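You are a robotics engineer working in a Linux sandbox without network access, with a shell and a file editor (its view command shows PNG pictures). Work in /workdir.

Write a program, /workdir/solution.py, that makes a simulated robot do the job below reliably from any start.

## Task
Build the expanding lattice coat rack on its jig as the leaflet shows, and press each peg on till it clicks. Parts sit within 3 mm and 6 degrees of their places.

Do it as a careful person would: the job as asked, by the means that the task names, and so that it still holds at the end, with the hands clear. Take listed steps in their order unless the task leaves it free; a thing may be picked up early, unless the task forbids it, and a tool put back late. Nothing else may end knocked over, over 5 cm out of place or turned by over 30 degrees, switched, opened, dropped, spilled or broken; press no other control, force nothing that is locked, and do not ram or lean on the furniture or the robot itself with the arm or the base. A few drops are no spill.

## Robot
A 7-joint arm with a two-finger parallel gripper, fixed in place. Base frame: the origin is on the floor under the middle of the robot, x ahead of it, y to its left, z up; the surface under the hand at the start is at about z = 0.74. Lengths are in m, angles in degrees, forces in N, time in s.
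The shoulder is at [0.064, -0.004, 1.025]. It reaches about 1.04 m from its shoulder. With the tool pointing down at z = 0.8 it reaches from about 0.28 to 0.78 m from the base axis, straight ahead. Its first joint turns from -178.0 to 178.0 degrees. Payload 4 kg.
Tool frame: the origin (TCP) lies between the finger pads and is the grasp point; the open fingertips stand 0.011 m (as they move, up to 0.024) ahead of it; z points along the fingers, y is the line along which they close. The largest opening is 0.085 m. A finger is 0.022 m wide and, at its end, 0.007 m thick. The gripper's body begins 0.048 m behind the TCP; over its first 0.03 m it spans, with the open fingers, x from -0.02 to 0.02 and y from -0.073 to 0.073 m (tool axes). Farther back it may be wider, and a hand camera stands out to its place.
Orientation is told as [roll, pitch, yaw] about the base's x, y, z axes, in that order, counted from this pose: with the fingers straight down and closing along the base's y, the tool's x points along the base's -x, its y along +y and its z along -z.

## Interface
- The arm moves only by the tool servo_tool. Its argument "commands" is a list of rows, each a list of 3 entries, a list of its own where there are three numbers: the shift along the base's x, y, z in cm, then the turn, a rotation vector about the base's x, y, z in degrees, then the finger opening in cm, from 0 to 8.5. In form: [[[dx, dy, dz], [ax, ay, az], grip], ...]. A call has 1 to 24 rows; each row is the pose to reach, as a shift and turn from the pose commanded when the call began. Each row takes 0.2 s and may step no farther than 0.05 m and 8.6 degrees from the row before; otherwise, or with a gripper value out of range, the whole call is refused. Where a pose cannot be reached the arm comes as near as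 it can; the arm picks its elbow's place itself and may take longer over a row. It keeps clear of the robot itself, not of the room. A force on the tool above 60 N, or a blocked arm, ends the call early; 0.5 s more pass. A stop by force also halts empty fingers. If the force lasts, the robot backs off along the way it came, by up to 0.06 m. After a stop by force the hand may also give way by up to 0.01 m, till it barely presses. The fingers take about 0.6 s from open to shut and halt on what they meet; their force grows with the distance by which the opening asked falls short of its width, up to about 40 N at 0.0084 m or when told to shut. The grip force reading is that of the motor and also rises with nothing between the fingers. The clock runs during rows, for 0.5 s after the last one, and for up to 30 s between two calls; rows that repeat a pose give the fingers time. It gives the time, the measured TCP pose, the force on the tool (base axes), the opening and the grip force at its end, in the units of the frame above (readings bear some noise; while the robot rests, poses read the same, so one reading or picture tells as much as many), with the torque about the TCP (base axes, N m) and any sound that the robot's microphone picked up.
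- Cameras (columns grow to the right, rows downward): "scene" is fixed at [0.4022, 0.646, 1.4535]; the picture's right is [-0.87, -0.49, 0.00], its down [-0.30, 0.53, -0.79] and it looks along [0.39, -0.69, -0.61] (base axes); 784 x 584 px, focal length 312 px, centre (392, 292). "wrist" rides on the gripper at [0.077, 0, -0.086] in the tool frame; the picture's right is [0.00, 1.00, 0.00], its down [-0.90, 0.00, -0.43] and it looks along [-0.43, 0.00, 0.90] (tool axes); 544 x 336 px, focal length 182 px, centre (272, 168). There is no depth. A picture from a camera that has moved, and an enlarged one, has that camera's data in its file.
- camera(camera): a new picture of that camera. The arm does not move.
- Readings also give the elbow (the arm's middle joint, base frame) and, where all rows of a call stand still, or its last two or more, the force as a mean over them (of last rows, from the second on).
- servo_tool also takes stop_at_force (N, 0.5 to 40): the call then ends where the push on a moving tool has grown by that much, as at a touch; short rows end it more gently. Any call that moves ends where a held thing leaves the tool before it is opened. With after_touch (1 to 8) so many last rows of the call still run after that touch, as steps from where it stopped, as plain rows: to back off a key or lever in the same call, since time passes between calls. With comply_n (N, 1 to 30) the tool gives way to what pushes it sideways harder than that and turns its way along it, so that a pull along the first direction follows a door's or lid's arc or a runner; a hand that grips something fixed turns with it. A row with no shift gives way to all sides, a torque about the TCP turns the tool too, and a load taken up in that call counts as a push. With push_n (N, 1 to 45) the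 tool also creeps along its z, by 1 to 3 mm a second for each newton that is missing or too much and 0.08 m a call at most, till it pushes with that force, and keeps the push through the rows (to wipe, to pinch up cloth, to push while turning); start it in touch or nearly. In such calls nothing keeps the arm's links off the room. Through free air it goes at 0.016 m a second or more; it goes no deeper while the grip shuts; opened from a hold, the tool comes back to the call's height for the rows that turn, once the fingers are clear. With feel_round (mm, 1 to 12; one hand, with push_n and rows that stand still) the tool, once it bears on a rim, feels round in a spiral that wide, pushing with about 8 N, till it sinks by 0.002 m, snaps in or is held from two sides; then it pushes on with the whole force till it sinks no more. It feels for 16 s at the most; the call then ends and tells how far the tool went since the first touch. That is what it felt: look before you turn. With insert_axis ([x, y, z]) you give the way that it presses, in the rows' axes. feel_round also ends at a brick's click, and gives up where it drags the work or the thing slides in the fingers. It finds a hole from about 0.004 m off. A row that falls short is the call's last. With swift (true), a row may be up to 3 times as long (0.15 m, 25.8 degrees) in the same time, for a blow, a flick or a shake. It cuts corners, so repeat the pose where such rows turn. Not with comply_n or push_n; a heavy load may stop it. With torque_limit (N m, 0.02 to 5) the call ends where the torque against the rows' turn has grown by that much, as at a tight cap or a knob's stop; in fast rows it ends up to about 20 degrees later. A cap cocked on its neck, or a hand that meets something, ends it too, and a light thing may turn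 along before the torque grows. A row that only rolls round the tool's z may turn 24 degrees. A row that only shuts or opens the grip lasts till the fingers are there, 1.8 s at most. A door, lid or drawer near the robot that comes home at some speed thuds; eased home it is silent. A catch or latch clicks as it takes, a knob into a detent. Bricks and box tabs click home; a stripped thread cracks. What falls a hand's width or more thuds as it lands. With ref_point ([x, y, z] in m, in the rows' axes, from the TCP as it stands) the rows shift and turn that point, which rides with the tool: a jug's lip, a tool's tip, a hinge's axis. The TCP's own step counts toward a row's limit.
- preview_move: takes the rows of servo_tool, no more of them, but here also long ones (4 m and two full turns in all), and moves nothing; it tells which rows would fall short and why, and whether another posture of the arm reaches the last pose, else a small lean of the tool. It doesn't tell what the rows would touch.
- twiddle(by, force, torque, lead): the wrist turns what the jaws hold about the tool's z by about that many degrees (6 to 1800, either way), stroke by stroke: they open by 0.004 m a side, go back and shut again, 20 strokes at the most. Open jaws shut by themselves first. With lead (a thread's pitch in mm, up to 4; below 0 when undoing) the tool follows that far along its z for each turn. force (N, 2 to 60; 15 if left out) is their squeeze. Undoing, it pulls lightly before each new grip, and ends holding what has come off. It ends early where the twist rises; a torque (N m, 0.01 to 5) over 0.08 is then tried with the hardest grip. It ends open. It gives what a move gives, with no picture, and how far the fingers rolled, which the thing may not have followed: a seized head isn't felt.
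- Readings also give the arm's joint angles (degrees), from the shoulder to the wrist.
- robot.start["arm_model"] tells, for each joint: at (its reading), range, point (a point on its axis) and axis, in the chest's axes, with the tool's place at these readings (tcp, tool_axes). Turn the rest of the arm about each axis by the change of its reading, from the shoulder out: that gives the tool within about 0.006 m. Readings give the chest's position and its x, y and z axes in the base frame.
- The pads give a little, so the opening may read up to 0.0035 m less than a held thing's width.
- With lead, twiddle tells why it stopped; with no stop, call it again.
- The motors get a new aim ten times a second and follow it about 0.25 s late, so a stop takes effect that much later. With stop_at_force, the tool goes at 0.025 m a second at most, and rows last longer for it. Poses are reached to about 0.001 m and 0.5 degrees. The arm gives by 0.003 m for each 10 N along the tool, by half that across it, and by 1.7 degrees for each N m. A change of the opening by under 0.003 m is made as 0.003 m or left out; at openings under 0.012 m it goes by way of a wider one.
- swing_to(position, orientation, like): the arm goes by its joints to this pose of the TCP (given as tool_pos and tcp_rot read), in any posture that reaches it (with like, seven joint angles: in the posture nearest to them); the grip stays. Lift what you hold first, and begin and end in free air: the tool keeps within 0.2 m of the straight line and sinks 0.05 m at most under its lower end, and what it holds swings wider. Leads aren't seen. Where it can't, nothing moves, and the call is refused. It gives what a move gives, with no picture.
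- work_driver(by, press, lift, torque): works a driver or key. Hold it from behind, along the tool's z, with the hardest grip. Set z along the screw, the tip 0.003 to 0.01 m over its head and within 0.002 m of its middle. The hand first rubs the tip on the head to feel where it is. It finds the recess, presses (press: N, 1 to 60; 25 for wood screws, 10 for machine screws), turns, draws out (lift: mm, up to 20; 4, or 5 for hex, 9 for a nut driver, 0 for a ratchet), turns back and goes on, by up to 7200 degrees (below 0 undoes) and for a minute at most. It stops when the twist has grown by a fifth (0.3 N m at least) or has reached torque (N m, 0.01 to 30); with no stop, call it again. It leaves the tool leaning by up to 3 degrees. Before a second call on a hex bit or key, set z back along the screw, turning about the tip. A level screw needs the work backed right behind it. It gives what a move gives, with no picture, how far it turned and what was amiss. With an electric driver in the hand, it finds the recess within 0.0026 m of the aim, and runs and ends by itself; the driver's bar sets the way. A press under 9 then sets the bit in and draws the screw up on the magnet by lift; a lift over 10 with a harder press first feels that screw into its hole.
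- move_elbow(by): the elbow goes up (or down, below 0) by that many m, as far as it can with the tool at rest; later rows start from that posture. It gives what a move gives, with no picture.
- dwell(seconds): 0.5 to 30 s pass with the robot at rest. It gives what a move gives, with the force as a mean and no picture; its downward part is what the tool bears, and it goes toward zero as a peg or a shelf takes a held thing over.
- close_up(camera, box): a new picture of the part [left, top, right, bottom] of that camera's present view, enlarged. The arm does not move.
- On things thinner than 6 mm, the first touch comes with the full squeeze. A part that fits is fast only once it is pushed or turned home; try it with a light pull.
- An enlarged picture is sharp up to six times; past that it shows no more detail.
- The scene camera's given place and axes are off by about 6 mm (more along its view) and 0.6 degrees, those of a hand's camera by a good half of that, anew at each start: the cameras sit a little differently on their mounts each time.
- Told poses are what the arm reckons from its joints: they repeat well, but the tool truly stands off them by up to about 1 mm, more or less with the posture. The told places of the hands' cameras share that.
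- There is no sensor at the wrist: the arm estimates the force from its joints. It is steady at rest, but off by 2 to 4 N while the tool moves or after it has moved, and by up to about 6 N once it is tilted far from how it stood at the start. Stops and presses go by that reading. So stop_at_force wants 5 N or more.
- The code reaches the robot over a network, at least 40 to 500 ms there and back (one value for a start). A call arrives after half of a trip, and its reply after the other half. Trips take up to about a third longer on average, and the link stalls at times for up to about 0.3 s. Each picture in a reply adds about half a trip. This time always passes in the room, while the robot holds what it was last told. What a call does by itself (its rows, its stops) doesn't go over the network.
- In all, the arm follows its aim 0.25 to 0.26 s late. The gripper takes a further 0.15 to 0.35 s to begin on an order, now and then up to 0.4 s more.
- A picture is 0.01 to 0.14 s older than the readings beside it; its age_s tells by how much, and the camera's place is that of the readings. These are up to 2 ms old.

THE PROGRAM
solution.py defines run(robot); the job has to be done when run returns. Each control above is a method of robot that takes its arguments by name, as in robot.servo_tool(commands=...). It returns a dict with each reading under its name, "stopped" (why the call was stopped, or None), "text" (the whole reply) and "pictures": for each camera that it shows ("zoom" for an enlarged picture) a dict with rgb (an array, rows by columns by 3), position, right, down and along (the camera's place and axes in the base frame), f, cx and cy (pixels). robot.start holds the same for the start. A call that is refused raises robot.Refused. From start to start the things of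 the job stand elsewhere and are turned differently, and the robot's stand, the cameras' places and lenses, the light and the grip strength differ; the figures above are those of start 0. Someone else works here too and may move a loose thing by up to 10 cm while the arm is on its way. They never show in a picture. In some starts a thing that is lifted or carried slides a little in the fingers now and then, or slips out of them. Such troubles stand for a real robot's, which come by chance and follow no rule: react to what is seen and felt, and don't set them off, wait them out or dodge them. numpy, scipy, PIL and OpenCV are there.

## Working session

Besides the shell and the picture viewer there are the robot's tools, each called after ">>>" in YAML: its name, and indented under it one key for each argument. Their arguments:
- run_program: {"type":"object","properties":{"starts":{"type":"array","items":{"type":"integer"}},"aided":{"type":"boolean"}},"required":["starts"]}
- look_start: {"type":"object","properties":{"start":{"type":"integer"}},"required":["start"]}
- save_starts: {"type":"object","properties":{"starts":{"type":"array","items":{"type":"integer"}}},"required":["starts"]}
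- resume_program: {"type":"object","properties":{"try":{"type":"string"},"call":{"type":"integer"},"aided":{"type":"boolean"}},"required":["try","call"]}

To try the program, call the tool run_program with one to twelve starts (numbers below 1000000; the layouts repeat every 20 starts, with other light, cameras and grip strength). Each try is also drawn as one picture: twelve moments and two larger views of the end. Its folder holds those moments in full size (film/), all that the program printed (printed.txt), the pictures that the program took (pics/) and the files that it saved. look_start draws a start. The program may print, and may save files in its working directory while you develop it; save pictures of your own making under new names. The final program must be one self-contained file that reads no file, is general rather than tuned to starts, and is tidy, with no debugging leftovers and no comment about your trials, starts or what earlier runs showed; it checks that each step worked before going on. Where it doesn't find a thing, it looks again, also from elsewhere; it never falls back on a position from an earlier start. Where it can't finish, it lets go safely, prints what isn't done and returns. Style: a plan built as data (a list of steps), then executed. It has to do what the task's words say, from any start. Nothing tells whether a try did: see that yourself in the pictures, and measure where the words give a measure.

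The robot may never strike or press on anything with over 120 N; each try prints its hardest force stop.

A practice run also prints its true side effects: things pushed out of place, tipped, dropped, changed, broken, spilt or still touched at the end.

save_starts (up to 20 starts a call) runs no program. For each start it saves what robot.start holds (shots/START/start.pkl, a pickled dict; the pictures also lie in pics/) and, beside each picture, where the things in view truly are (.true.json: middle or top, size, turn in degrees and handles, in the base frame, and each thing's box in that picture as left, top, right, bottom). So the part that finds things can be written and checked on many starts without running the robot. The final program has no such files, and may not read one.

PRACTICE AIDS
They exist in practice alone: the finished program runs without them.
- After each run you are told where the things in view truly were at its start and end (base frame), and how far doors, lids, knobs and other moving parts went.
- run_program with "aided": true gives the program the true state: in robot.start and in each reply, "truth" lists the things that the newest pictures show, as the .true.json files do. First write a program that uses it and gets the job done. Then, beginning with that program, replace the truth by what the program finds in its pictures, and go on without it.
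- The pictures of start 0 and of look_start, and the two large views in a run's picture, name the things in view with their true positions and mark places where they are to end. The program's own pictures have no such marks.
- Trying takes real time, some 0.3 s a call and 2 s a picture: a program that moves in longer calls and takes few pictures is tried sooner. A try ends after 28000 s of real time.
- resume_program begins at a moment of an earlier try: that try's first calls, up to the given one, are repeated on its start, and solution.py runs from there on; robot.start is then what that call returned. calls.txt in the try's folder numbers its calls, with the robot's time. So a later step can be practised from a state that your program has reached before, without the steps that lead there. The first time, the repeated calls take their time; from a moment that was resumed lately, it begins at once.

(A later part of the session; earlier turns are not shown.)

```bash
cd /workdir && cat src/70_job.py
```

```text
# ---------------------------------------------------------------- the plan

# A step fits a part over these sockets, or presses it home there. The part's origin ends at the height
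# seat over the jig's top, and meets its mate at the height entry.
Step = namedtuple("Step", "action shape sockets seat entry")
PIN_TIP = PIN.length - SOCKET.DEPTH
SNAP_TRAVEL = 6.5 * MM


def pin_step(socket):
    return Step("fit", PIN, (socket,), -SOCKET.DEPTH, 0.0)


def slat_step(layer, *sockets):
    shape = LONG if len(sockets) == 3 else SHORT
    return Step("fit", shape, sockets, (layer + 0.5) * Slat.THICKNESS, PIN_TIP + Slat.THICKNESS / 2)


def peg_steps(socket):
    press = Step("press", PEG, (socket,), 2 * Slat.THICKNESS, PIN_TIP)
    return press._replace(action="fit", seat=press.seat + SNAP_TRAVEL), press


RIGHT_TO_LEFT = ("right", "far right", "near right", "middle", "far left", "near left", "left")
PLAN = [
    *map(pin_step, RIGHT_TO_LEFT),
    slat_step(0, "near left", "middle", "far right"),
    slat_step(0, "left", "far left"),
    slat_step(0, "near right", "right"),
    slat_step(1, "near right", "middle", "far left"),
    slat_step(1, "near left", "left"),
    slat_step(1, "right", "far right"),
    *chain(*map(peg_steps, RIGHT_TO_LEFT)),
]
KIT = Counter(step.shape for step in PLAN if step.action == "fit")


def describe(step):
    return f"{step.action} the {step.shape.name} at {' - '.join(step.sockets)}"


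# Where the hand first looks for the jig, and the hand's poses about the jig for calibrating the camera:
# (x, height) in mm, (yaw, pitch, roll) in degrees.
TABLE_GUESS = 0.74
LOOKOUTS = ((0.6, 0.0), (0.6, 0.25), (0.6, -0.25), (0.45, 0.0), (0.72, 0.0))
HOME = hand_pose((0.52, 0, TABLE_GUESS + 0.26))
ELBOW_UP = [0, 25, 0, 90, 0, 65, 0]
CALIBRATION = ((0, 140, 0, 0, 0), (0, 100, -45, 0, 0), (0, 100, -90, 0, 0), (0, 110, 0, 0, -20),
               (0, 110, 0, 20, 0), (0, 110, 0, 0, 20), (0, 100, 90, 0, 0), (0, 100, 45, 0, 0),
               (-40, 100, 0, -12, 0))
# Points about the jig's middle over which the camera looks for parts, and spots to put a part down.
STATIONS = ((0, 0.28), (0, -0.32), (0.12, -0.32), (-0.12, -0.32), (0.22, -0.32), (0, 0), (-0.2, 0),
            (-0.2, 0.3), (-0.26, -0.32), (0.14, 0), (0.17, 0.3), (-0.32, 0.15), (-0.32, -0.15))
SPARE_SPOTS = ((-0.2, 0), (-0.2, 0.12), (-0.2, -0.08), (-0.2, 0.24))
# Ranges of x about the jig's middle that the hand may keep to on its way, clear of the base and of the leaflet.
LANES = np.array([(-np.inf, np.inf), (-0.18, 0.06), (-0.1, 0.0)])
# How a turned part that catches is eased on, in mm: how far the arm bears down at each go, the height over
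# the seat at which that isn't needed, and the height up to which the part may be let go.
EASING = {PIN: ((4.5, 4.5), 2.0, 3.0), PEG: ((4.5, 8.0, 11.0), 1.2, 4.0)}
# The gap between each open finger and the part, and the hand's least distance to low things and to tall ones.
CLEARANCES = np.array([(5, 0.9, 9), (2.5, 0.5, 5), (1.5, 0.05, 3)]) * MM
# Walls and other furniture may stand this near to the table's sides; the wrist needs this much room round its middle.
SIDE_GAP, WRIST_GIRTH = 35 * MM, 76 * MM
ATTEMPTS = 24
MOST_PRESS = 50.0


# ---------------------------------------------------------------- doing the job

class Builder:
    """Keeps track of the parts and carries out the plan's steps."""

    def __init__(self, robot):
        self.arm = Arm(robot)
        self.jig = self.table = self.jig_top = None
        self.leaflet = np.empty((0, 3))
        self.sides = [-np.inf, np.inf]
        self.loose = []
        self.phantoms = []
        self.tried = []
        self.done = set()
        self.load = None

    # ---- what is where

    def set_jig(self, jig):
        self.jig, self.table = jig, jig[2, 3] - JIG_THICKNESS
        grid = np.mgrid[-1:1:67j, -1:1:113j, 0:0:1j].reshape(3, -1).T
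        self.jig_top = carry(jig, grid * [*JIG_HALF, 0])

    def goal(self, step):
        sockets = np.array([SOCKETS[name] for name in step.sockets])
        yaw = heading(sockets[-1] - sockets[0])
        return self.jig @ frame(sockets.mean(0) + step.seat * EZ, spin(yaw * EZ))

    def fitted(self):
        """The parts on the jig, by their shapes and sockets."""
        return {(step.shape, step.sockets): Part(step.shape, self.goal(step)) for step in PLAN if step in self.done}

    def known(self, but=None):
        return [part for part in (*self.loose, *self.fitted().values()) if part is not but]

    def near(self, point):
        return [part for part in self.known() if span(middle_of(part) - point) < 0.2]

    def obstacles(self, but=None):
        return np.vstack([self.jig_top, skins(self.known(but))])

    def missing(self, shape):
        return max(0, KIT[shape] - sum(part.shape is shape for part in self.known()))

    def forget(self, part):
        self.loose = [other for other in self.loose if other is not part]

    def level_at(self, point):
        """About how high the things lie at a point."""
        if (np.abs(carry(inverse(self.jig), point)[:2]) > JIG_HALF).any():
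            return self.table + 7 * MM
        return self.jig[2, 3] + 10 * MM * any(isinstance(step.shape, Slat) for step in self.done)

    def leeway(self, hand, opening=30 * MM):
        """How far the hand keeps off the leaflet, and off whatever may stand beside the table."""
        (right, left), body = self.sides, hand_body(opening, self.load)
        wrist = carry(hand, -WRIST_BACK * EZ)[1]
        across = np.r_[corners(hand, body)[..., 1].ravel(), wrist - WRIST_GIRTH, wrist + WRIST_GIRTH]
        beside = min(across.min() - right, left - across.max()) + SIDE_GAP
        return min(beside, room(hand, body, self.leaflet, -np.inf))

    def is_new(self, hand):
        """Whether nothing was tried from about this pose since the last step was done."""
        return all(span((hand - other)[:3, 3]) > 10 * MM or span(turn_between(hand, other)) > 9 * DEG
                   for other in self.tried)

    # ---- moving

    def travel(self, pose, rest=0):
        """Goes to a pose: up as far as needed, across, if need be round the leaflet, and down."""
        arm, points = self.arm, self.obstacles()
        boxes = hand_body(max(arm.width, arm.opening), self.load)
        berth = min(6 * MM, self.leeway(arm.aim), max(self.leeway(pose), 2 * MM)) - 1 * MM

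        def free(hand):
            return (within_reach(hand, -8 * MM) and room(hand, boxes, points, self.jig[2, 3]) > 9 * MM
                    and self.leeway(hand) > berth)

        levels = min(arm.aim[2, 3], pose[2, 3]) + np.arange(0, 200, 5) * MM
        for level, lane in product(levels, self.jig[0, 3] + LANES):
            start, end = (at_height(one, max(one[2, 3], level)) for one in (arm.aim, pose))
            stops = [start, *(shifted(one, (np.clip(one[0, 3], *lane) - one[0, 3]) * EX) for one in (start, end)
                              if not lane[0] <= one[0, 3] <= lane[1]), end]
            way = chain([end, start], *(between(a, b, 12 * MM) for a, b in zip(stops, stops[1:])))
            if all(map(free, way)):
                break
        else:
            raise Trouble("there is no free way for the hand")
        if start[2, 3] > arm.aim[2, 3]:
            arm.go(start, 15 * MM)
        pace = 30 * MM if self.load else 45 * MM
        for stop in stops[1:-1]:
            arm.go(stop, pace)
        if end[2, 3] > pose[2, 3]:
            arm.go(end, pace)
            pace = 15 * MM
        arm.go(pose, pace, rest)

    def straighten(self):
        """Brings the elbow back up if the arm has strayed into another posture."""
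        if self.arm.joints[1] < 0 or abs(self.arm.joints[2]) > 70:
            self.travel(HOME)
            self.arm.swing(HOME, ELBOW_UP)

    def viewpoint(self, point, distance, asides=(0, 0.2, -0.2, 0.4, -0.4), **pitches):
        """A free hand pose from which the camera looks down on a point."""
        points, boxes = self.obstacles(), hand_body(WIDE_OPEN)
        for hand in vantages(point, distance, asides, **pitches):
            if self.leeway(hand, WIDE_OPEN) > 15 * MM and room(hand, boxes, points, self.jig[2, 3]) > 12 * MM:
                return hand
        raise Trouble("there is no place for the camera")

    def go_over(self, point, distance):
        self.travel(self.viewpoint(point, distance), rest=2)

    # ---- looking

    def find_the_jig(self):
        arm = self.arm
        arm.swing(HOME, ELBOW_UP)
        for (x, y), rise in ((lookout, rise) for rise in (15, 45, -15) for lookout in LOOKOUTS):
            top = TABLE_GUESS + rise * MM
            arm.go(next(vantages(np.array([x, y, top]), 0.35, [0])), rest=2)
            jig = find_jig(arm.look(), top)
            if jig is None:
                continue
            views = []
            for ahead, height, *angles in CALIBRATION:
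                arm.go(hand_pose(jig[:3, 3] + np.array([ahead, 0, height]) * MM, *np.multiply(angles, DEG)), rest=3)
                views.append(arm.look())
            solved = calibrate(views, jig, arm.fix)
            if solved:
                break
        else:
            raise Trouble("the jig wasn't found")
        jig, arm.fix = solved
        dbg('jig', show(jig), 'fix', show(arm.fix))
        self.set_jig(frame(jig[:3, 3], spin(heading(jig[:3, 0]) * EZ)))
        arm.balance(views[0], self.jig_top)

    def find_the_leaflet(self):
        for aside in (0, 0.15, -0.15):
            self.travel(hand_pose(carry(self.jig, [0, aside, 0.2]), pitch=30 * DEG), rest=1)
            points = find_leaflet(self.arm.look(), self.jig)
            if points is not None:
                self.leaflet = points
                return

    def find_the_sides(self):
        for index, side in enumerate((-1, 1)):
            self.go_over(carry(self.jig, [-0.1, side * 0.28, 0]), 0.34)
            self.sides[index] = find_side(self.arm.look(), self.table, side)
        dbg('sides', *self.sides)

    def get_ready(self):
        self.find_the_jig()
        self.find_the_leaflet()
        self.find_the_sides()
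        self.survey()
        self.loose.sort(key=lambda part: span(middle_of(part) - self.jig[:3, 3]))

    def note_parts(self, view, shape, standing, level):
        """Adds the parts of a shape that a view shows and that aren't known yet."""
        for sighting in spot_parts(view, shape, standing, level, self.known()):
            if not self.missing(shape):
                return
            found = pin_down([view], sighting, 0.0 if standing else 12 * MM, self.known())
            part = Part(shape, found.pose)
            listed = self.loose + [phantom for phantom in self.phantoms if phantom.shape is shape]
            taken = any(span(middle_of(part) - middle_of(other)) < 14 * MM for other in listed)
            dbg('  spotted', shape.name, standing, show(found.pose), 0, found.support, tinted(view, part, self.known()), taken, when=found.support > 0.7)
            if found.support > 0.7 and not taken and looks_right([view], part, found.support, self.known()):
                self.loose.insert(0, part)

    def survey(self, near=None):
        """Looks over the table, first near a point if one is given, till no part is missing."""
        points = [carry(self.jig, [x, y, 0]) for x, y in STATIONS]
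        if near is not None:
            points = [np.r_[near[:2], self.jig[2, 3]]] + sorted(points, key=lambda point: span(point - near))
        tile = np.array(list(product((-0.125, 0.125), (-0.2, 0.2), (0,))))
        for point in points:
            wanted = [shape for shape in KIT if self.missing(shape)]
            if not wanted:
                return
            self.arm.opening = WIDE_OPEN
            self.go_over(point, 0.34)
            level, views = self.level_at(point), {}
            for shape in wanted:
                small = isinstance(shape, Turned)
                if small not in views:
                    views[small] = self.arm.look(point + tile if small else None)
                for standing in shape.MAY_STAND:
                    if self.missing(shape):
                        self.note_parts(views[small], shape, standing, level)
        self.phantoms = []

    def locate(self, part):
        """Looks closely from two sides at a part that should be there; gives it and the low things round it."""
        shape, middle = part.shape, middle_of(part)
        distance = max(0.21, 2.7 * shape.half.max())
        over = self.viewpoint(middle, distance)
        askance = self.viewpoint(middle, distance, np.copysign(0.4, -middle[1]) * np.array([1, -1]),
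                                 awkward=lambda pitch: abs(abs(pitch - pitch_of(over) - 1 * DEG) - 15 * DEG))
        views = []
        for hand, margin in ((askance, 22 * MM), (over, 30 * MM)):
            self.travel(hand, rest=2)
            views.append(self.arm.look(bounds(part, margin)))
        self.forget(part)
        seen = recognise(views, part, self.level_at(middle), self.near(middle))
        if seen is None:
            self.phantoms.append(part)
            raise Trouble(f"the {shape.name} isn't where it was")
        sunk = max(0.0, self.table - skins([seen])[:, 2].min())
        seen = Part(shape, shifted(seen.pose, sunk * EZ))
        self.loose.append(seen)
        return seen, low_obstacles(views[-1], seen, self.table)

    def check_load(self, view):
        """Measures how the part sits in the fingers."""
        shape, pose = self.load.shape, view.hand @ self.load.pose
        pivot = frame(carry(view.hand, 15 * MM * EZ), view.hand[:3, :3])
        slack = (4, 2, 4, 0.7, 5, 2) if isinstance(shape, Slat) else (4, 1, 4, 0.5, 5, 0.01)
        others = list(self.fitted().values())
        best = fit([view], shape, pose, slack, others=others)
        dbg('  as held', show(inverse(pose) @ best.pose), best.support)
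        if best.support < 0.88:
            rated = []
            for pitch in (0, 6, -6, 12, -12, 20, -20, 30, -30):
                tilted = nudged(pivot, np.r_[0, 0, 0, 0, pitch * DEG, 0]) @ inverse(pivot) @ pose
                poses = around(tilted, pivot, (15, 1), (1, 1), (12, 1.5), None, (3, 1.5))
                scores = rate([view], shape, poses, 0.4 * MM)
                rated.append((scores.max(), poses[scores.argmax()]))
            moved = [fit([view], shape, guess, slack, others=others)
                     for _, guess in sorted(rated, key=lambda pair: -pair[0])[:3]]
            best = max(best, *moved, key=lambda one: one.support - 0.3 * span(turn_between(pose, one.pose)))
        dbg('  in hand', show(inverse(pose) @ best.pose), best.support, self.arm.width * 1000)
        if best.support < 0.6:
            raise Trouble(f"the {shape.name} can't be made out in the fingers")
        self.load = Part(shape, inverse(view.hand) @ best.pose)

    def in_place(self, step):
        """Whether a picture from here shows the step's part on its seat."""
        shape, goal = step.shape, self.goal(step)
        view = self.arm.look(bounds(Part(shape, goal), 6 * MM))
< truncated lines 314-329 >
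...over(carry(self.jig, 0.05 * EX), 0.32)

    def inspect(self, latest):
        """Looks at each unfastened part on the jig, and at the seat of the latest step, to see what is done."""
        self.go_over_jig()
        covered = set()
        for step in reversed(PLAN):
            if step in self.done or (step is latest and step.action == "fit"):
                if step.action == "press" or covered.intersection(step.sockets) or self.in_place(step):
                    self.done.add(step)
                    covered.update(step.sockets)
                else:
                    self.done.discard(step)

    # ---- handling

    def spare_spot(self, but):
        """A free spot on the table in front of the jig."""
        others = skins(part for part in self.loose if part is not but)
        spots = [carry(self.jig, [x, y, -JIG_THICKNESS]) for x, y in SPARE_SPOTS]
        return max(spots, key=lambda spot: span(others - spot).min(initial=0.16))

    def seat_pose(self, grasp, step):
        """The pose in which the held part can be put on its seat, or None."""
        is_slat = isinstance(step.shape, Slat)
        if is_slat and abs(grasp.width - Slat.WIDTH) > 0.8 * MM:
            return None
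        for yaw in (0,) if is_slat else (0, 20, -20, 45, -45):
            pose = self.goal(step) @ frame(axes=spin(yaw * DEG * EZ))
            hand = pose @ inverse(grasp.held.pose)
            level = abs(hand[2, 1]) < np.sin(3 * DEG) and -15 * DEG < pitch_of(hand) < 41 * DEG and hand[2, 2] < 0
            if (level and workable(hand) and abs(yaw_of(hand) - yaw_of(grasp.pose)) < 165 * DEG
                    and self.leeway(hand) > 9 * MM
                    and room(hand, hand_body(grasp.width + 8 * MM), self.obstacles(), self.table) > 0.5 * MM):
                return pose
        return None

    def choose_grasp(self, part, points, step):
        """A grasp with room for the hand, best one that serves for the step itself, and the opening for it."""
        spot = self.spare_spot(part)
        ways = [grasp for grasp in grasps(part, steep=span(middle_of(part) - spot) < 0.06) if self.is_new(grasp.pose)]
        uses = [lambda grasp: self.seat_pose(grasp, step) is not None,
                lambda grasp: resting(grasp, spot, standing=True) is not None,
                lambda grasp: True]

        @cache
        def roomy(index, gap, least, berth):
            hand, width, _ = ways[index]
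            return (all(room(hand, hand_body(width + extra), points, self.table) > least for extra in (2 * gap, MM))
                    and self.leeway(hand, width + 2 * gap) > berth)

        for (gap, *limits), use, (index, grasp) in product(CLEARANCES, uses, enumerate(ways)):
            if roomy(index, gap, *limits) and use(grasp):
                return grasp, grasp.width + 2 * gap
        return None

    def drag(self, part, points):
        """Drags a lying part that can't be grasped where it is a little way, under the shut fingertips."""
        arm, body = self.arm, hand_body(0)
        for start, end in () if upright(part) else drags(part, points, self.spare_spot(part)):
            if self.is_new(end) and all(self.leeway(hand, 0) > 9 * MM and room(hand, body, points, self.table) > 1 * MM
                                        for hand in [start, *between(start, end, 10 * MM)]):
                break
        else:
            raise Trouble(f"there is no room to grasp the {part.shape.name}")
        dbg('  drag', show(start), show(end))
        self.tried.append(end)
        arm.opening = 0
        self.travel(shifted(start, 25 * MM * EZ), rest=3)
        arm.go(shifted(start, 5 * MM * EZ), 10 * MM)
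        arm.feel(shifted(start, -3 * MM * EZ), 5, 2 * MM)
        dbg('  touched', show(inverse(start) @ arm.pose), arm.force)
        arm.feel(shifted(arm.aim, (end - start)[:3, 3] - 0.5 * MM * EZ), 12)
        dbg('  dragged', show(inverse(end) @ arm.pose), arm.force)
        shift = (arm.pose - start)[:3, 3] * [1, 1, 0]
        arm.go(shifted(arm.aim, 25 * MM * EZ), 6 * MM)
        self.forget(part)
        self.loose.insert(0, Part(part.shape, shifted(part.pose, 0.75 * shift)))

    def pick_up(self, part, grasp, opening):
        arm = self.arm
        dbg('  grasp', show(grasp.pose), 'held', show(grasp.held.pose), opening * 1000)
        up = EZ - grasp.pose[2, 1] * grasp.pose[:3, 1]
        up /= up[2]
        rise = skins([part])[:, 2].max() + 12 * MM - lowest(grasp.pose, hand_boxes(opening))
        self.tried.append(grasp.pose)
        arm.opening = opening
        self.travel(shifted(grasp.pose, rise * up), rest=2)
        still = fit([arm.look(bounds(part, 5 * MM))], *part, (2, 2, 0.1, 0.1, 0.1, 0.1), others=self.known(but=part))
        dbg('  still', show(inverse(part.pose) @ still.pose), still.support)
        if still.support < 0.45:
            raise Trouble(f"the {part.shape.name} has moved")
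        arm.go(shifted(grasp.pose, 8 * MM * up), 10 * MM)
        if arm.feel(grasp.pose, 12) and arm.pose[2, 3] > grasp.pose[2, 3] + 2 * MM:
            arm.go(shifted(grasp.pose, rise * up), 10 * MM)
            raise Trouble(f"the fingers met something beside the {part.shape.name}")
        arm.grip(0)
        dbg('  gripped', arm.width * 1000, show(inverse(grasp.pose) @ arm.pose))
        held = inverse(arm.pose) @ grasp.pose @ grasp.held.pose
        if isinstance(part.shape, Slat) and abs(arm.width - Slat.THICKNESS) < 2.5 * MM:
            held = frame(held[:3, 3], np.stack([held[:3, 0], np.cross(EY, held[:3, 0]), EY], 1))
        elif not -4.5 * MM < arm.width - grasp.width < 3 * MM:
            arm.grip(opening)
            arm.go(shifted(grasp.pose, rise * up), 10 * MM)
            raise Trouble(f"the {part.shape.name} isn't properly between the fingers")
        self.tried.pop()
        self.forget(part)
        self.load = Part(part.shape, held)
        arm.go(shifted(arm.aim, 12 * MM * EZ), 5 * MM)

    def as_held(self):
        return Grasp(self.arm.aim, self.arm.width, self.load)

    def let_go(self, gap):
        """Opens the fingers and lifts them over the part; gives the part as it was left."""
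        arm, part = self.arm, Part(self.load.shape, self.arm.pose @ self.load.pose)
        on_edge = isinstance(part.shape, Slat) and arm.width < 16 * MM
        self.load = None
        arm.grip(min(arm.width + 2 * gap, WIDE_OPEN))
        if on_edge:
            part = self.tip_over(part, gap)
        rise = skins([part])[:, 2].max() + 15 * MM - lowest(arm.aim, hand_boxes(arm.opening))
        arm.go(shifted(arm.aim, rise * EZ), 10 * MM, rest=1)
        return part

    def tip_over(self, part, gap):
        """Lays a slat that stands on edge between the open fingers flat, by pushing its upper edge aside."""
        arm = self.arm
        way = arm.aim[:3, 1] * -np.sign(arm.aim[0, 1])
        arm.go(shifted(arm.aim, (self.table + 16 * MM - lowest(arm.aim, hand_boxes(arm.opening))) * EZ), 10 * MM)
        arm.go(shifted(arm.aim, (gap + 14 * MM) * way), 4 * MM)
        middle = np.r_[(middle_of(part) + 16 * MM * way)[:2], self.table + Slat.THICKNESS / 2]
        return Part(part.shape, laid(part.shape, middle, heading(length_of(part))))

    def put_down(self):
        """Puts the held part on a free spot, standing if it can, to be taken anew."""
        arm, spot = self.arm, self.spare_spot(None)

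        def touching():
            hand = resting(self.as_held(), spot, standing=True)
            hand = resting(self.as_held(), spot, standing=False) if hand is None else hand
            bottom = min(skins([Part(self.load.shape, hand @ self.load.pose)])[:, 2].min(),
                         lowest(hand, hand_body(arm.width)) - 0.5 * MM)
            return shifted(hand, (self.table + 0.5 * MM - bottom) * EZ)

        self.travel(shifted(touching(), 25 * MM * EZ), rest=2)
        try:
            self.check_load(arm.look(bounds(Part(self.load.shape, arm.pose @ self.load.pose), 12 * MM)))
        except Trouble as trouble:
            print(f"Putting it down by feel: {trouble}.")
        hand = touching()
        dbg('  put down', show(hand), show(hand @ self.load.pose))
        arm.go(shifted(hand, 15 * MM * EZ), 10 * MM)
        arm.feel(hand, 8)
        self.loose.insert(0, self.let_go(14 * MM))

    def line_up(self, step):
        """Holds the part over its seat and measures both; gives the seat as the camera finds it."""
        arm, shape = self.arm, step.shape
        for _ in range(4):
            seat = self.seat_pose(self.as_held(), step)
            if seat is None:
                raise Trouble(f"the {shape.name} sits too askew in the fingers")
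            entry = shifted(seat, (step.entry - step.seat) * EZ)
            over = shifted(entry, 12 * MM * EZ - 20 * MM * compass(yaw_of(seat @ inverse(self.load.pose))))
            self.travel(over @ inverse(self.load.pose), rest=2)
            view = arm.look(np.vstack([bounds(Part(shape, over), 10 * MM), bounds(Part(SOCKET, entry), 8 * MM)]))
            self.check_load(view)
            load = Part(shape, view.hand @ self.load.pose)
            if span(bounds(load) - bounds(Part(shape, over))).max() < 4 * MM:
                break
        if isinstance(shape, Slat):
            return seat
        if shape is PIN:
            mate, floor = Part(SOCKET, shifted(seat, -step.seat * EZ)), -np.inf
        else:
            mate, floor = Part(PIN, shifted(seat, -(step.seat + SOCKET.DEPTH) * EZ)), seat[2, 3] - SNAP_TRAVEL + 3 * MM
        found = fit([view], *mate, (2, 2, 0.01, 0.01, 0.01, 0.01), others=[load], floor=floor)
        dbg('  mate', show(inverse(mate.pose) @ found.pose)[:2], found.support)
        return shifted(seat, (found.pose - mate.pose)[:3, 3]) if found.support > 0.6 else seat

    def insert(self, step):
        """Lowers the held part onto its seat; where it catches, twists it under a growing push."""
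        arm = self.arm
        pushes, snug, slack = EASING.get(step.shape, ((), 0, 2.5))
        for _ in range(3):
            seat = self.line_up(step)
            hand = seat @ inverse(self.load.pose)
            arm.go(shifted(hand, (step.entry - step.seat + 5 * MM) * EZ), 6 * MM)
            arm.feel(shifted(hand, -0.5 * MM * EZ), 14)
            dbg('  down', show(inverse(seat) @ arm.pose @ self.load.pose), arm.force)
            for push in pushes:
                proud = arm.pose[2, 3] - hand[2, 3]
                if proud < snug * MM:
                    break
                pressed = bearing_down(shifted(seat, proud * EZ), push * MM)
                arm.send([pressed @ frame(axes=spin(twist * DEG * EZ)) @ inverse(self.load.pose)
                          for twist in (0, 6, 12, 6, 0, -6, -12, -6, 0)])
                dbg('  twisted', push, show(inverse(seat) @ arm.pose @ self.load.pose), arm.force)
                arm.go(arm.pose)
            if arm.clicks or arm.pose[2, 3] < hand[2, 3] + slack * MM:
                return
        raise Trouble(f"the {step.shape.name} doesn't go onto its seat")

    # ---- the steps

    def fit(self, step):
        """Takes a part to the step's seat, or else to where it can be taken better."""
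        if not any(part.shape is step.shape for part in self.loose):
            raise Trouble(f"no {step.shape.name} is in sight")
        part, low = self.locate(next(part for part in self.loose if part.shape is step.shape))
        points = np.vstack([low, self.obstacles(but=part)])
        points = points[span(points - middle_of(part)) < 0.25]
        choice = self.choose_grasp(part, points, step)
        if choice is None:
            self.drag(part, points)
            return
        self.pick_up(part, *choice)
        if self.seat_pose(self.as_held(), step) is None:
            self.put_down()
            return
        self.insert(step)
        self.let_go(4 * MM)
        if not self.in_place(step):
            raise Trouble(f"the {step.shape.name} isn't on its seat")
        self.done.add(step)
        self.tried = []

    def press(self, step):
        """Bears down on a peg with the shut fingers, harder and harder, till it clicks."""
        arm = self.arm
        home = hand_pose(carry(self.goal(step), (PEG.length + tip_ahead(0)) * EZ))
        clear = shifted(home, (SNAP_TRAVEL + 15 * MM) * EZ)
        arm.opening = 0
        self.travel(clear, rest=3)
        for depth in np.arange(0, 40, 4) * MM:
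            if arm.clicks or arm.force[2] > MOST_PRESS:
                break
            arm.go(bearing_down(shifted(home, SNAP_TRAVEL * EZ), depth), 4 * MM)
            dbg('  press', depth * 1000, (arm.pose - home)[:3, 3] * 1000, arm.force, arm.clicks)
        arm.go(clear, 8 * MM)
        if not arm.clicks:
            raise Trouble("the peg doesn't click")
        arm.clicks = 0
        self.done.add(step)

    def take_stock(self, step):
        """After trouble: empties the hand, and finds out anew what is where."""
        scene = self.arm.pose[:3, 3]
        if self.load and self.arm.width > 4 * MM:
            self.put_down()
        self.load = None
        self.straighten()
        self.inspect(step)
        self.survey(near=scene)

    def build(self):
        """Carries out the plan's first open step, again and again, and looks over the finished rack."""
        tries, upset = Counter(), False
        while len(self.done) < len(PLAN):
            step = next(step for step in PLAN if step not in self.done)
            tries[step] += 1
            if tries[step] > ATTEMPTS:
                raise Trouble(f"too many tries to {describe(step)}")
            dbg(describe(step), 'upset' * upset)
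            try:
                (self.take_stock if upset else getattr(self, step.action))(step)
                upset = False
            except (Trouble, self.arm.robot.Refused) as trouble:
                print(f"Trying to {describe(step)}: {trouble}.")
                upset = True
        self.go_over_jig()
        self.done -= {step for step in PLAN if step.action == "press" and not self.in_place(step)}

    def withdraw(self):
        """Puts down what the hand holds, if need be right where it is, and takes the hand clear of the work."""
        arm = self.arm
        if self.load and arm.width > 4 * MM:
            try:
                self.put_down()
            except Trouble:
                if self.load:
                    arm.feel(at_height(arm.aim, self.table), 8)
                    self.let_go(14 * MM)
        self.load = None
        if self.jig is not None:
            self.go_over(carry(self.jig, -0.1 * EX), 0.36)


def run(robot):
    builder = Builder(robot)
    for stage in ((builder.get_ready, builder.build), (builder.withdraw,)):
        try:
            for act in stage:
                act()
        except (Trouble, robot.Refused) as trouble:
            print(f"Giving up: {trouble}.")
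    undone = [describe(step) for step in PLAN if step not in builder.done]
    print(f"Not done: {'; '.join(undone)}." if undone else "The rack is built and every peg has clicked.")
```

```bash
cd /workdir && sed -n 308,334p src/70_job.py && cat src/10_geometry.py src/20_shapes.py
```

```text
        self.load = Part(shape, inverse(view.hand) @ best.pose)

    def in_place(self, step):
        """Whether a picture from here shows the step's part on its seat."""
        shape, goal = step.shape, self.goal(step)
        view = self.arm.look(bounds(Part(shape, goal), 6 * MM))
        others = [part for key, part in self.fitted().items() if key != (shape, step.sockets)]
        slack = (2, 2, 2, 2, 2, 1) if isinstance(shape, Slat) else (2, 2, 2, 3, 3, 0.01)
        perched = (step.action, shape) == ("fit", PEG)
        for rise in (0, 4 * MM, -SNAP_TRAVEL) if perched else (0,):
            seated = Part(shape, shifted(goal, rise * EZ))
            found = fit([view], *seated, slack, others=others, floor=self.jig[2, 3] - 1 * MM)
            part = Part(shape, found.pose)
            off = span(bounds(part, 0) - bounds(seated, 0)).max()
            dbg('  in place', describe(step), show(inverse(seated.pose) @ found.pose), found.support, off * 1000, tinted(view, part, others))
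            if found.support > 0.6 and off < (7 if perched else 5) * MM and looks_right([view], part, found.support, others):
                return True
        return False

    def go_over_jig(self):
        self.arm.opening = WIDE_OPEN
        self.go_over(carry(self.jig, 0.05 * EX), 0.32)

    def inspect(self, latest):
        """Looks at each unfastened part on the jig, and at the seat of the latest step, to see what is done."""
        self.go_over_jig()
        covered = set()
"""Builds the expanding lattice coat rack on its jig: pins, lower slats, upper slats, pegs."""
from collections import Counter, namedtuple
from functools import cache
from itertools import chain, combinations, product

import cv2
import numpy as np
from scipy.optimize import least_squares
from scipy.spatial import cKDTree
from scipy.spatial.transform import Rotation

MM = 0.001
DEG = np.pi / 180
EX, EY, EZ = np.eye(3)


# ---------------------------------------------------------------- poses (4 x 4 matrices)

def frame(position=(0, 0, 0), axes=np.eye(3)):
    pose = np.eye(4)
    pose[:3, :3], pose[:3, 3] = axes, position
    return pose


def spin(vector):
    """Rotation matrix of a rotation vector."""
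    return cv2.Rodrigues(np.array(vector, float))[0]


def turn_between(a, b):
    """Rotation vector, in the base's axes, that takes pose a's axes to pose b's."""
    return Rotation.from_matrix(b[:3, :3] @ a[:3, :3].T).as_rotvec()


def nudged(pose, step):
    """The pose after a shift (step[:3]) and a turn (step[3:]) in its own axes."""
    return pose @ frame(step[:3], spin(step[3:]))


def shifted(pose, shift):
    return frame(pose[:3, 3] + shift, pose[:3, :3])


def at_height(pose, z):
    return shifted(pose, (z - pose[2, 3]) * EZ)


def carry(pose, points):
    return np.asarray(points) @ pose[:3, :3].T + pose[:3, 3]


def inverse(pose):
    return frame(-pose[:3, :3].T @ pose[:3, 3], pose[:3, :3].T)


def unit(vectors):
    return vectors / np.maximum(np.linalg.norm(vectors, axis=-1, keepdims=True), 1e-12)


def span(vectors):
    return np.linalg.norm(vectors, axis=-1)


def heading(vector):
    return np.arctan2(vector[1], vector[0])


def compass(angles):
    return np.stack([np.cos(angles), np.sin(angles), np.zeros_like(angles)], -1)


def between(start, end, pace):
    """Poses on the straight way from start to end, at most pace and 7.5 degrees apart."""
    shift, turn = (end - start)[:3, 3], turn_between(start, end)
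    count = int(np.ceil(max(span(shift) / pace, span(turn) / (7.5 * DEG), 1e-6)))
    return [frame(start[:3, 3] + share * shift, spin(share * turn) @ start[:3, :3])
            for share in np.arange(1, count + 1) / count]


def hand_pose(position, yaw=0.0, pitch=0.0, roll=0.0):
    """Fingers down with the camera on the side that yaw names; pitch leans the tips that way."""
    axes = spin(yaw * EZ) @ spin(roll * EX) @ spin(-pitch * EY) @ np.diag([1.0, -1.0, -1.0])
    return frame(position, axes)


# ---------------------------------------------------------------- the kit's shapes
# outline(eye) gives points on the edges that an eye sees, and the edges' directions there;
# holds(points) tells which points lie inside. Both work in the part's own frame.

def unhidden(solid, points, eye, depth=45 * MM):
    """Which points an eye sees past a solid."""
    steps = np.linspace(1 * MM, depth, 30)[:, None, None]
    return ~solid.holds(points + steps * unit(eye - points)).any(0)


class Turned:
    """A turned part that stands on its origin; the profile lists (radius, height) in mm."""

    LAID = spin(90 * DEG * EY)
    MAY_STAND = (True, False)

    def __init__(self, name, profile):
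        self.name = self.material = name
        self.radii, self.heights = np.array(profile, float).T * MM
        self.length = self.heights[-1]
        self.centre = self.length / 2 * EZ
        self.half = np.array([self.radii.max(), self.radii.max(), self.length / 2])
        self.grain = 2.5 * MM

    def radius_at(self, heights):
        rising = self.heights + 1e-7 * np.arange(len(self.heights))
        return np.interp(heights, rising, self.radii, left=0, right=0)

    def holds(self, points):
        return span(points[..., :2]) < self.radius_at(points[..., 2]) - 0.15 * MM

    def skin(self):
        """Points all over the part."""
        ring = compass(np.arange(0, 360, 20) * DEG)
        return np.vstack([self.radius_at(height) * ring + height * EZ
                          for height in np.linspace(0.5 * MM, self.length - 0.1 * MM, 20)])

    def outline(self, eye, gap=1.2 * MM):
        radii, heights = self.radii, self.heights
        normals = unit(np.stack([np.diff(heights), -np.diff(radii)], 1))
        away, bearing = span(eye[:2]), heading(eye)
        levels = normals[:, 0] * radii[:-1] - normals[:, 1] * (eye[2] - heights[:-1])
        points, tangents = [], []
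        for k in range(len(normals)):
            if abs(levels[k]) < normals[k, 0] * away:
                rise, flare = heights[k + 1] - heights[k], radii[k + 1] - radii[k]
                count = max(1, round(np.hypot(rise, flare) / gap))
                part = (np.arange(count)[:, None] + 0.5) / count
                for side in (1, -1):
                    out = compass(bearing + side * np.arccos(levels[k] / (normals[k, 0] * away)))
                    line = flare * out + rise * EZ
                    points.append(radii[k] * out + heights[k] * EZ + part * line)
                    tangents.append(np.tile(unit(line), (count, 1)))
            if k:
                angles = np.linspace(0, 2 * np.pi, round(2 * np.pi * radii[k] / gap), endpoint=False)
                below, above = (normals[j, 0] * away * np.cos(angles) > levels[j] for j in (k - 1, k))
                sharp = normals[k - 1] @ normals[k] < 0.6
                angles = bearing + angles[(below | above) if sharp else (below ^ above)]
                points.append(radii[k] * compass(angles) + heights[k] * EZ)
                tangents.append(compass(angles + np.pi / 2))
        points, tangents = np.vstack(points), np.vstack(tangents)
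        seen = unhidden(self, points, eye)
        return points[seen], tangents[seen]


class Slat:
    """A slat about its middle, with x along it and z through its holes."""
    WIDTH, THICKNESS, BORE = 22 * MM, 10 * MM, 9 * MM
    LAID = np.eye(3)
    MAY_STAND = (False,)
    material, centre, grain = "slat", np.zeros(3), 5 * MM

    def __init__(self, name, length, holes):
        self.name, self.length = name, length * MM
        self.holes = np.outer(holes, EX) * MM
        self.half = np.array([self.length, self.WIDTH, self.THICKNESS]) / 2
        self.straight = (self.length - self.WIDTH) / 2

    def holds(self, points):
        beyond = np.maximum(np.abs(points[..., 0]) - self.straight, 0)
        return ((np.hypot(beyond, points[..., 1]) < self.WIDTH / 2)
                & (np.abs(points[..., 2]) < self.THICKNESS / 2))

    def rim(self, gap):
        """Points round the slat at half its thickness, with their outward normals."""
        along = np.arange(-self.straight + gap / 2, self.straight, gap)
        bends = compass(np.linspace(-90, 90, 19)[1::2] * DEG)
        cores = np.vstack([np.outer(along, EX), np.tile(self.straight * EX, (len(bends), 1))])
        normals = np.vstack([np.tile(EY, (len(along), 1)), bends])
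        points = cores + normals * self.WIDTH / 2
        return np.vstack([points, -points]), np.vstack([normals, -normals])

    def outline(self, eye, gap=4 * MM):
        face = np.copysign(self.THICKNESS / 2, eye[2]) * EZ
        rim, normals = self.rim(gap)
        flank = ((eye - rim) * normals).sum(1) > 0
        angles = np.linspace(0, 2 * np.pi, 20, endpoint=False)
        points = [rim + face, rim[flank] - face]
        points += [hole + face + self.BORE / 2 * compass(angles) for hole in self.holes]
        outward = [normals, normals[flank]] + [compass(angles)] * len(self.holes)
        return np.vstack(points), np.cross(EZ, np.vstack(outward))

    def skin(self):
        """Points all over the slat."""
        rim = self.rim(3 * MM)[0]
        return np.vstack([rim * [1, across, 1] + up * self.THICKNESS / 2 * EZ
                          for across, up in product((1, 0.35), (-1, 0, 1))])


class Socket:
    """The rim of a socket in the jig."""
    RADIUS, DEPTH = 8.4 * MM, 5 * MM
    centre, half = np.zeros(3), np.array([RADIUS, RADIUS, 0])

    def outline(self, eye, gap=None):
        angles = np.linspace(0, 2 * np.pi, 32, endpoint=False)
        return self.RADIUS * compass(angles), compass(angles + np.pi / 2)


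PIN = Turned("pin", [(0, 0), (7.1, 0), (7.9, 0.8), (7.9, 5), (4, 5), (4, 36.4), (2.55, 38.6), (0, 38.6)])
PEG = Turned("peg", [(0, 0), (9.85, 0), (9.85, 18.3), (5.95, 26.5), (5.95, 39.1), (11.35, 48.5), (11.35, 52.4),
                     (8.8, 54.8), (5, 56.4), (0, 57)])
LONG = Slat("long slat", 224, (-96, 0, 96))
SHORT = Slat("short slat", 128, (-48, 48))
SOCKET = Socket()

# The jig's sockets about its middle: x across it (near to far), y along it (right to left).
STEP = 96 * MM / np.sqrt(2)
LATTICE = {"far left": (1, 1), "far right": (1, -1), "left": (0, 2), "middle": (0, 0),
           "right": (0, -2), "near left": (-1, 1), "near right": (-1, -1)}
SOCKETS = {name: np.array([x, y, 0]) * STEP for name, (x, y) in LATTICE.items()}
JIG_HALF = np.array([100 * MM, 168 * MM])
JIG_THICKNESS = 15 * MM
RAIL_HEIGHT, HOLDER_HEIGHT = 10 * MM, 12 * MM
LEAFLET_WIDTH, LEAFLET_SLANT, LEAFLET_LEAN = 436 * MM, 303 * MM, 28.5 * DEG

Part = namedtuple("Part", "shape pose")


def laid(shape, middle, yaw=0.0, pitch=0.0, roll=0.0):
    """The pose of a part whose length points along yaw, rises by pitch and is rolled about itself."""
    axes = spin(yaw * EZ) @ spin(-pitch * EY) @ spin(roll * EX) @ shape.LAID
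    return frame(middle - axes @ shape.centre, axes)


def middle_of(part):
    return carry(part.pose, part.shape.centre)


def length_of(part):
    """The direction of a part's length; for a turned part, from its foot to its top."""
    return part.pose[:3, :3] @ part.shape.LAID[0]


def upright(part):
    return length_of(part)[2] > np.cos(12 * DEG)


def bounds(part, margin=3 * MM):
    """The corners of a box round a part."""
    corners = np.array(list(product((-1, 1), repeat=3)))
    return carry(part.pose, part.shape.centre + corners * (part.shape.half + margin))


# ---------------------------------------------------------------- the hand's shape and reach

MOUNT = frame((0.0766, 0, -0.087), spin(-25.49 * DEG * EY) @ spin(90 * DEG * EZ))
SHOULDER = np.array([0.06, 0.0, 1.025])
UPRIGHT_ELBOW = SHOULDER + 0.42 * EZ
WRIST_BACK, WRIST_REACH, WRIST_NEAREST, WRIST_BERTH = 0.3095, 0.72, 0.33, 0.39
WIDE_OPEN = 85 * MM
PAD_HALF = 11 * MM


def tip_ahead(opening):
    """How far the fingertips stand ahead of the tool's origin."""
    link = 57 * MM
    return 23.4 * MM - link + np.sqrt(link ** 2 - (opening / 2 - 6 * MM) ** 2)


def hand_boxes(opening):
    """The fingers, their links and the palm as boxes (low and high corner) in the tool's frame."""
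    inner, tip = opening / 2 / MM, tip_ahead(opening) / MM
    finger = np.array([[(-11, inner, tip - 38), (11, inner + 7.5, tip)],
                       [(-8, inner + 7, tip - 38), (8, inner + 15, tip - 8)],
                       [(-15, inner, -100), (15, inner + 35, tip - 33)],
                       [(-20, min(inner, 22), -100), (20, 73, tip - 50)]])
    mirrored = np.sort(finger * [1, -1, 1], axis=1)
    return np.concatenate([finger, mirrored, [[(-38, -38, -140), (38, 38, -66)]]]) * MM


def within_reach(pose, margin=0.0):
    """Whether the arm gets there neither stretched out, nor folded up, nor tipping over backward."""
    wrist = carry(pose, -WRIST_BACK * EZ)
    return (WRIST_NEAREST + 4 * margin <= span(wrist - SHOULDER) <= WRIST_REACH - margin
            and span(wrist - UPRIGHT_ELBOW) >= WRIST_BERTH + 4 * margin)
```

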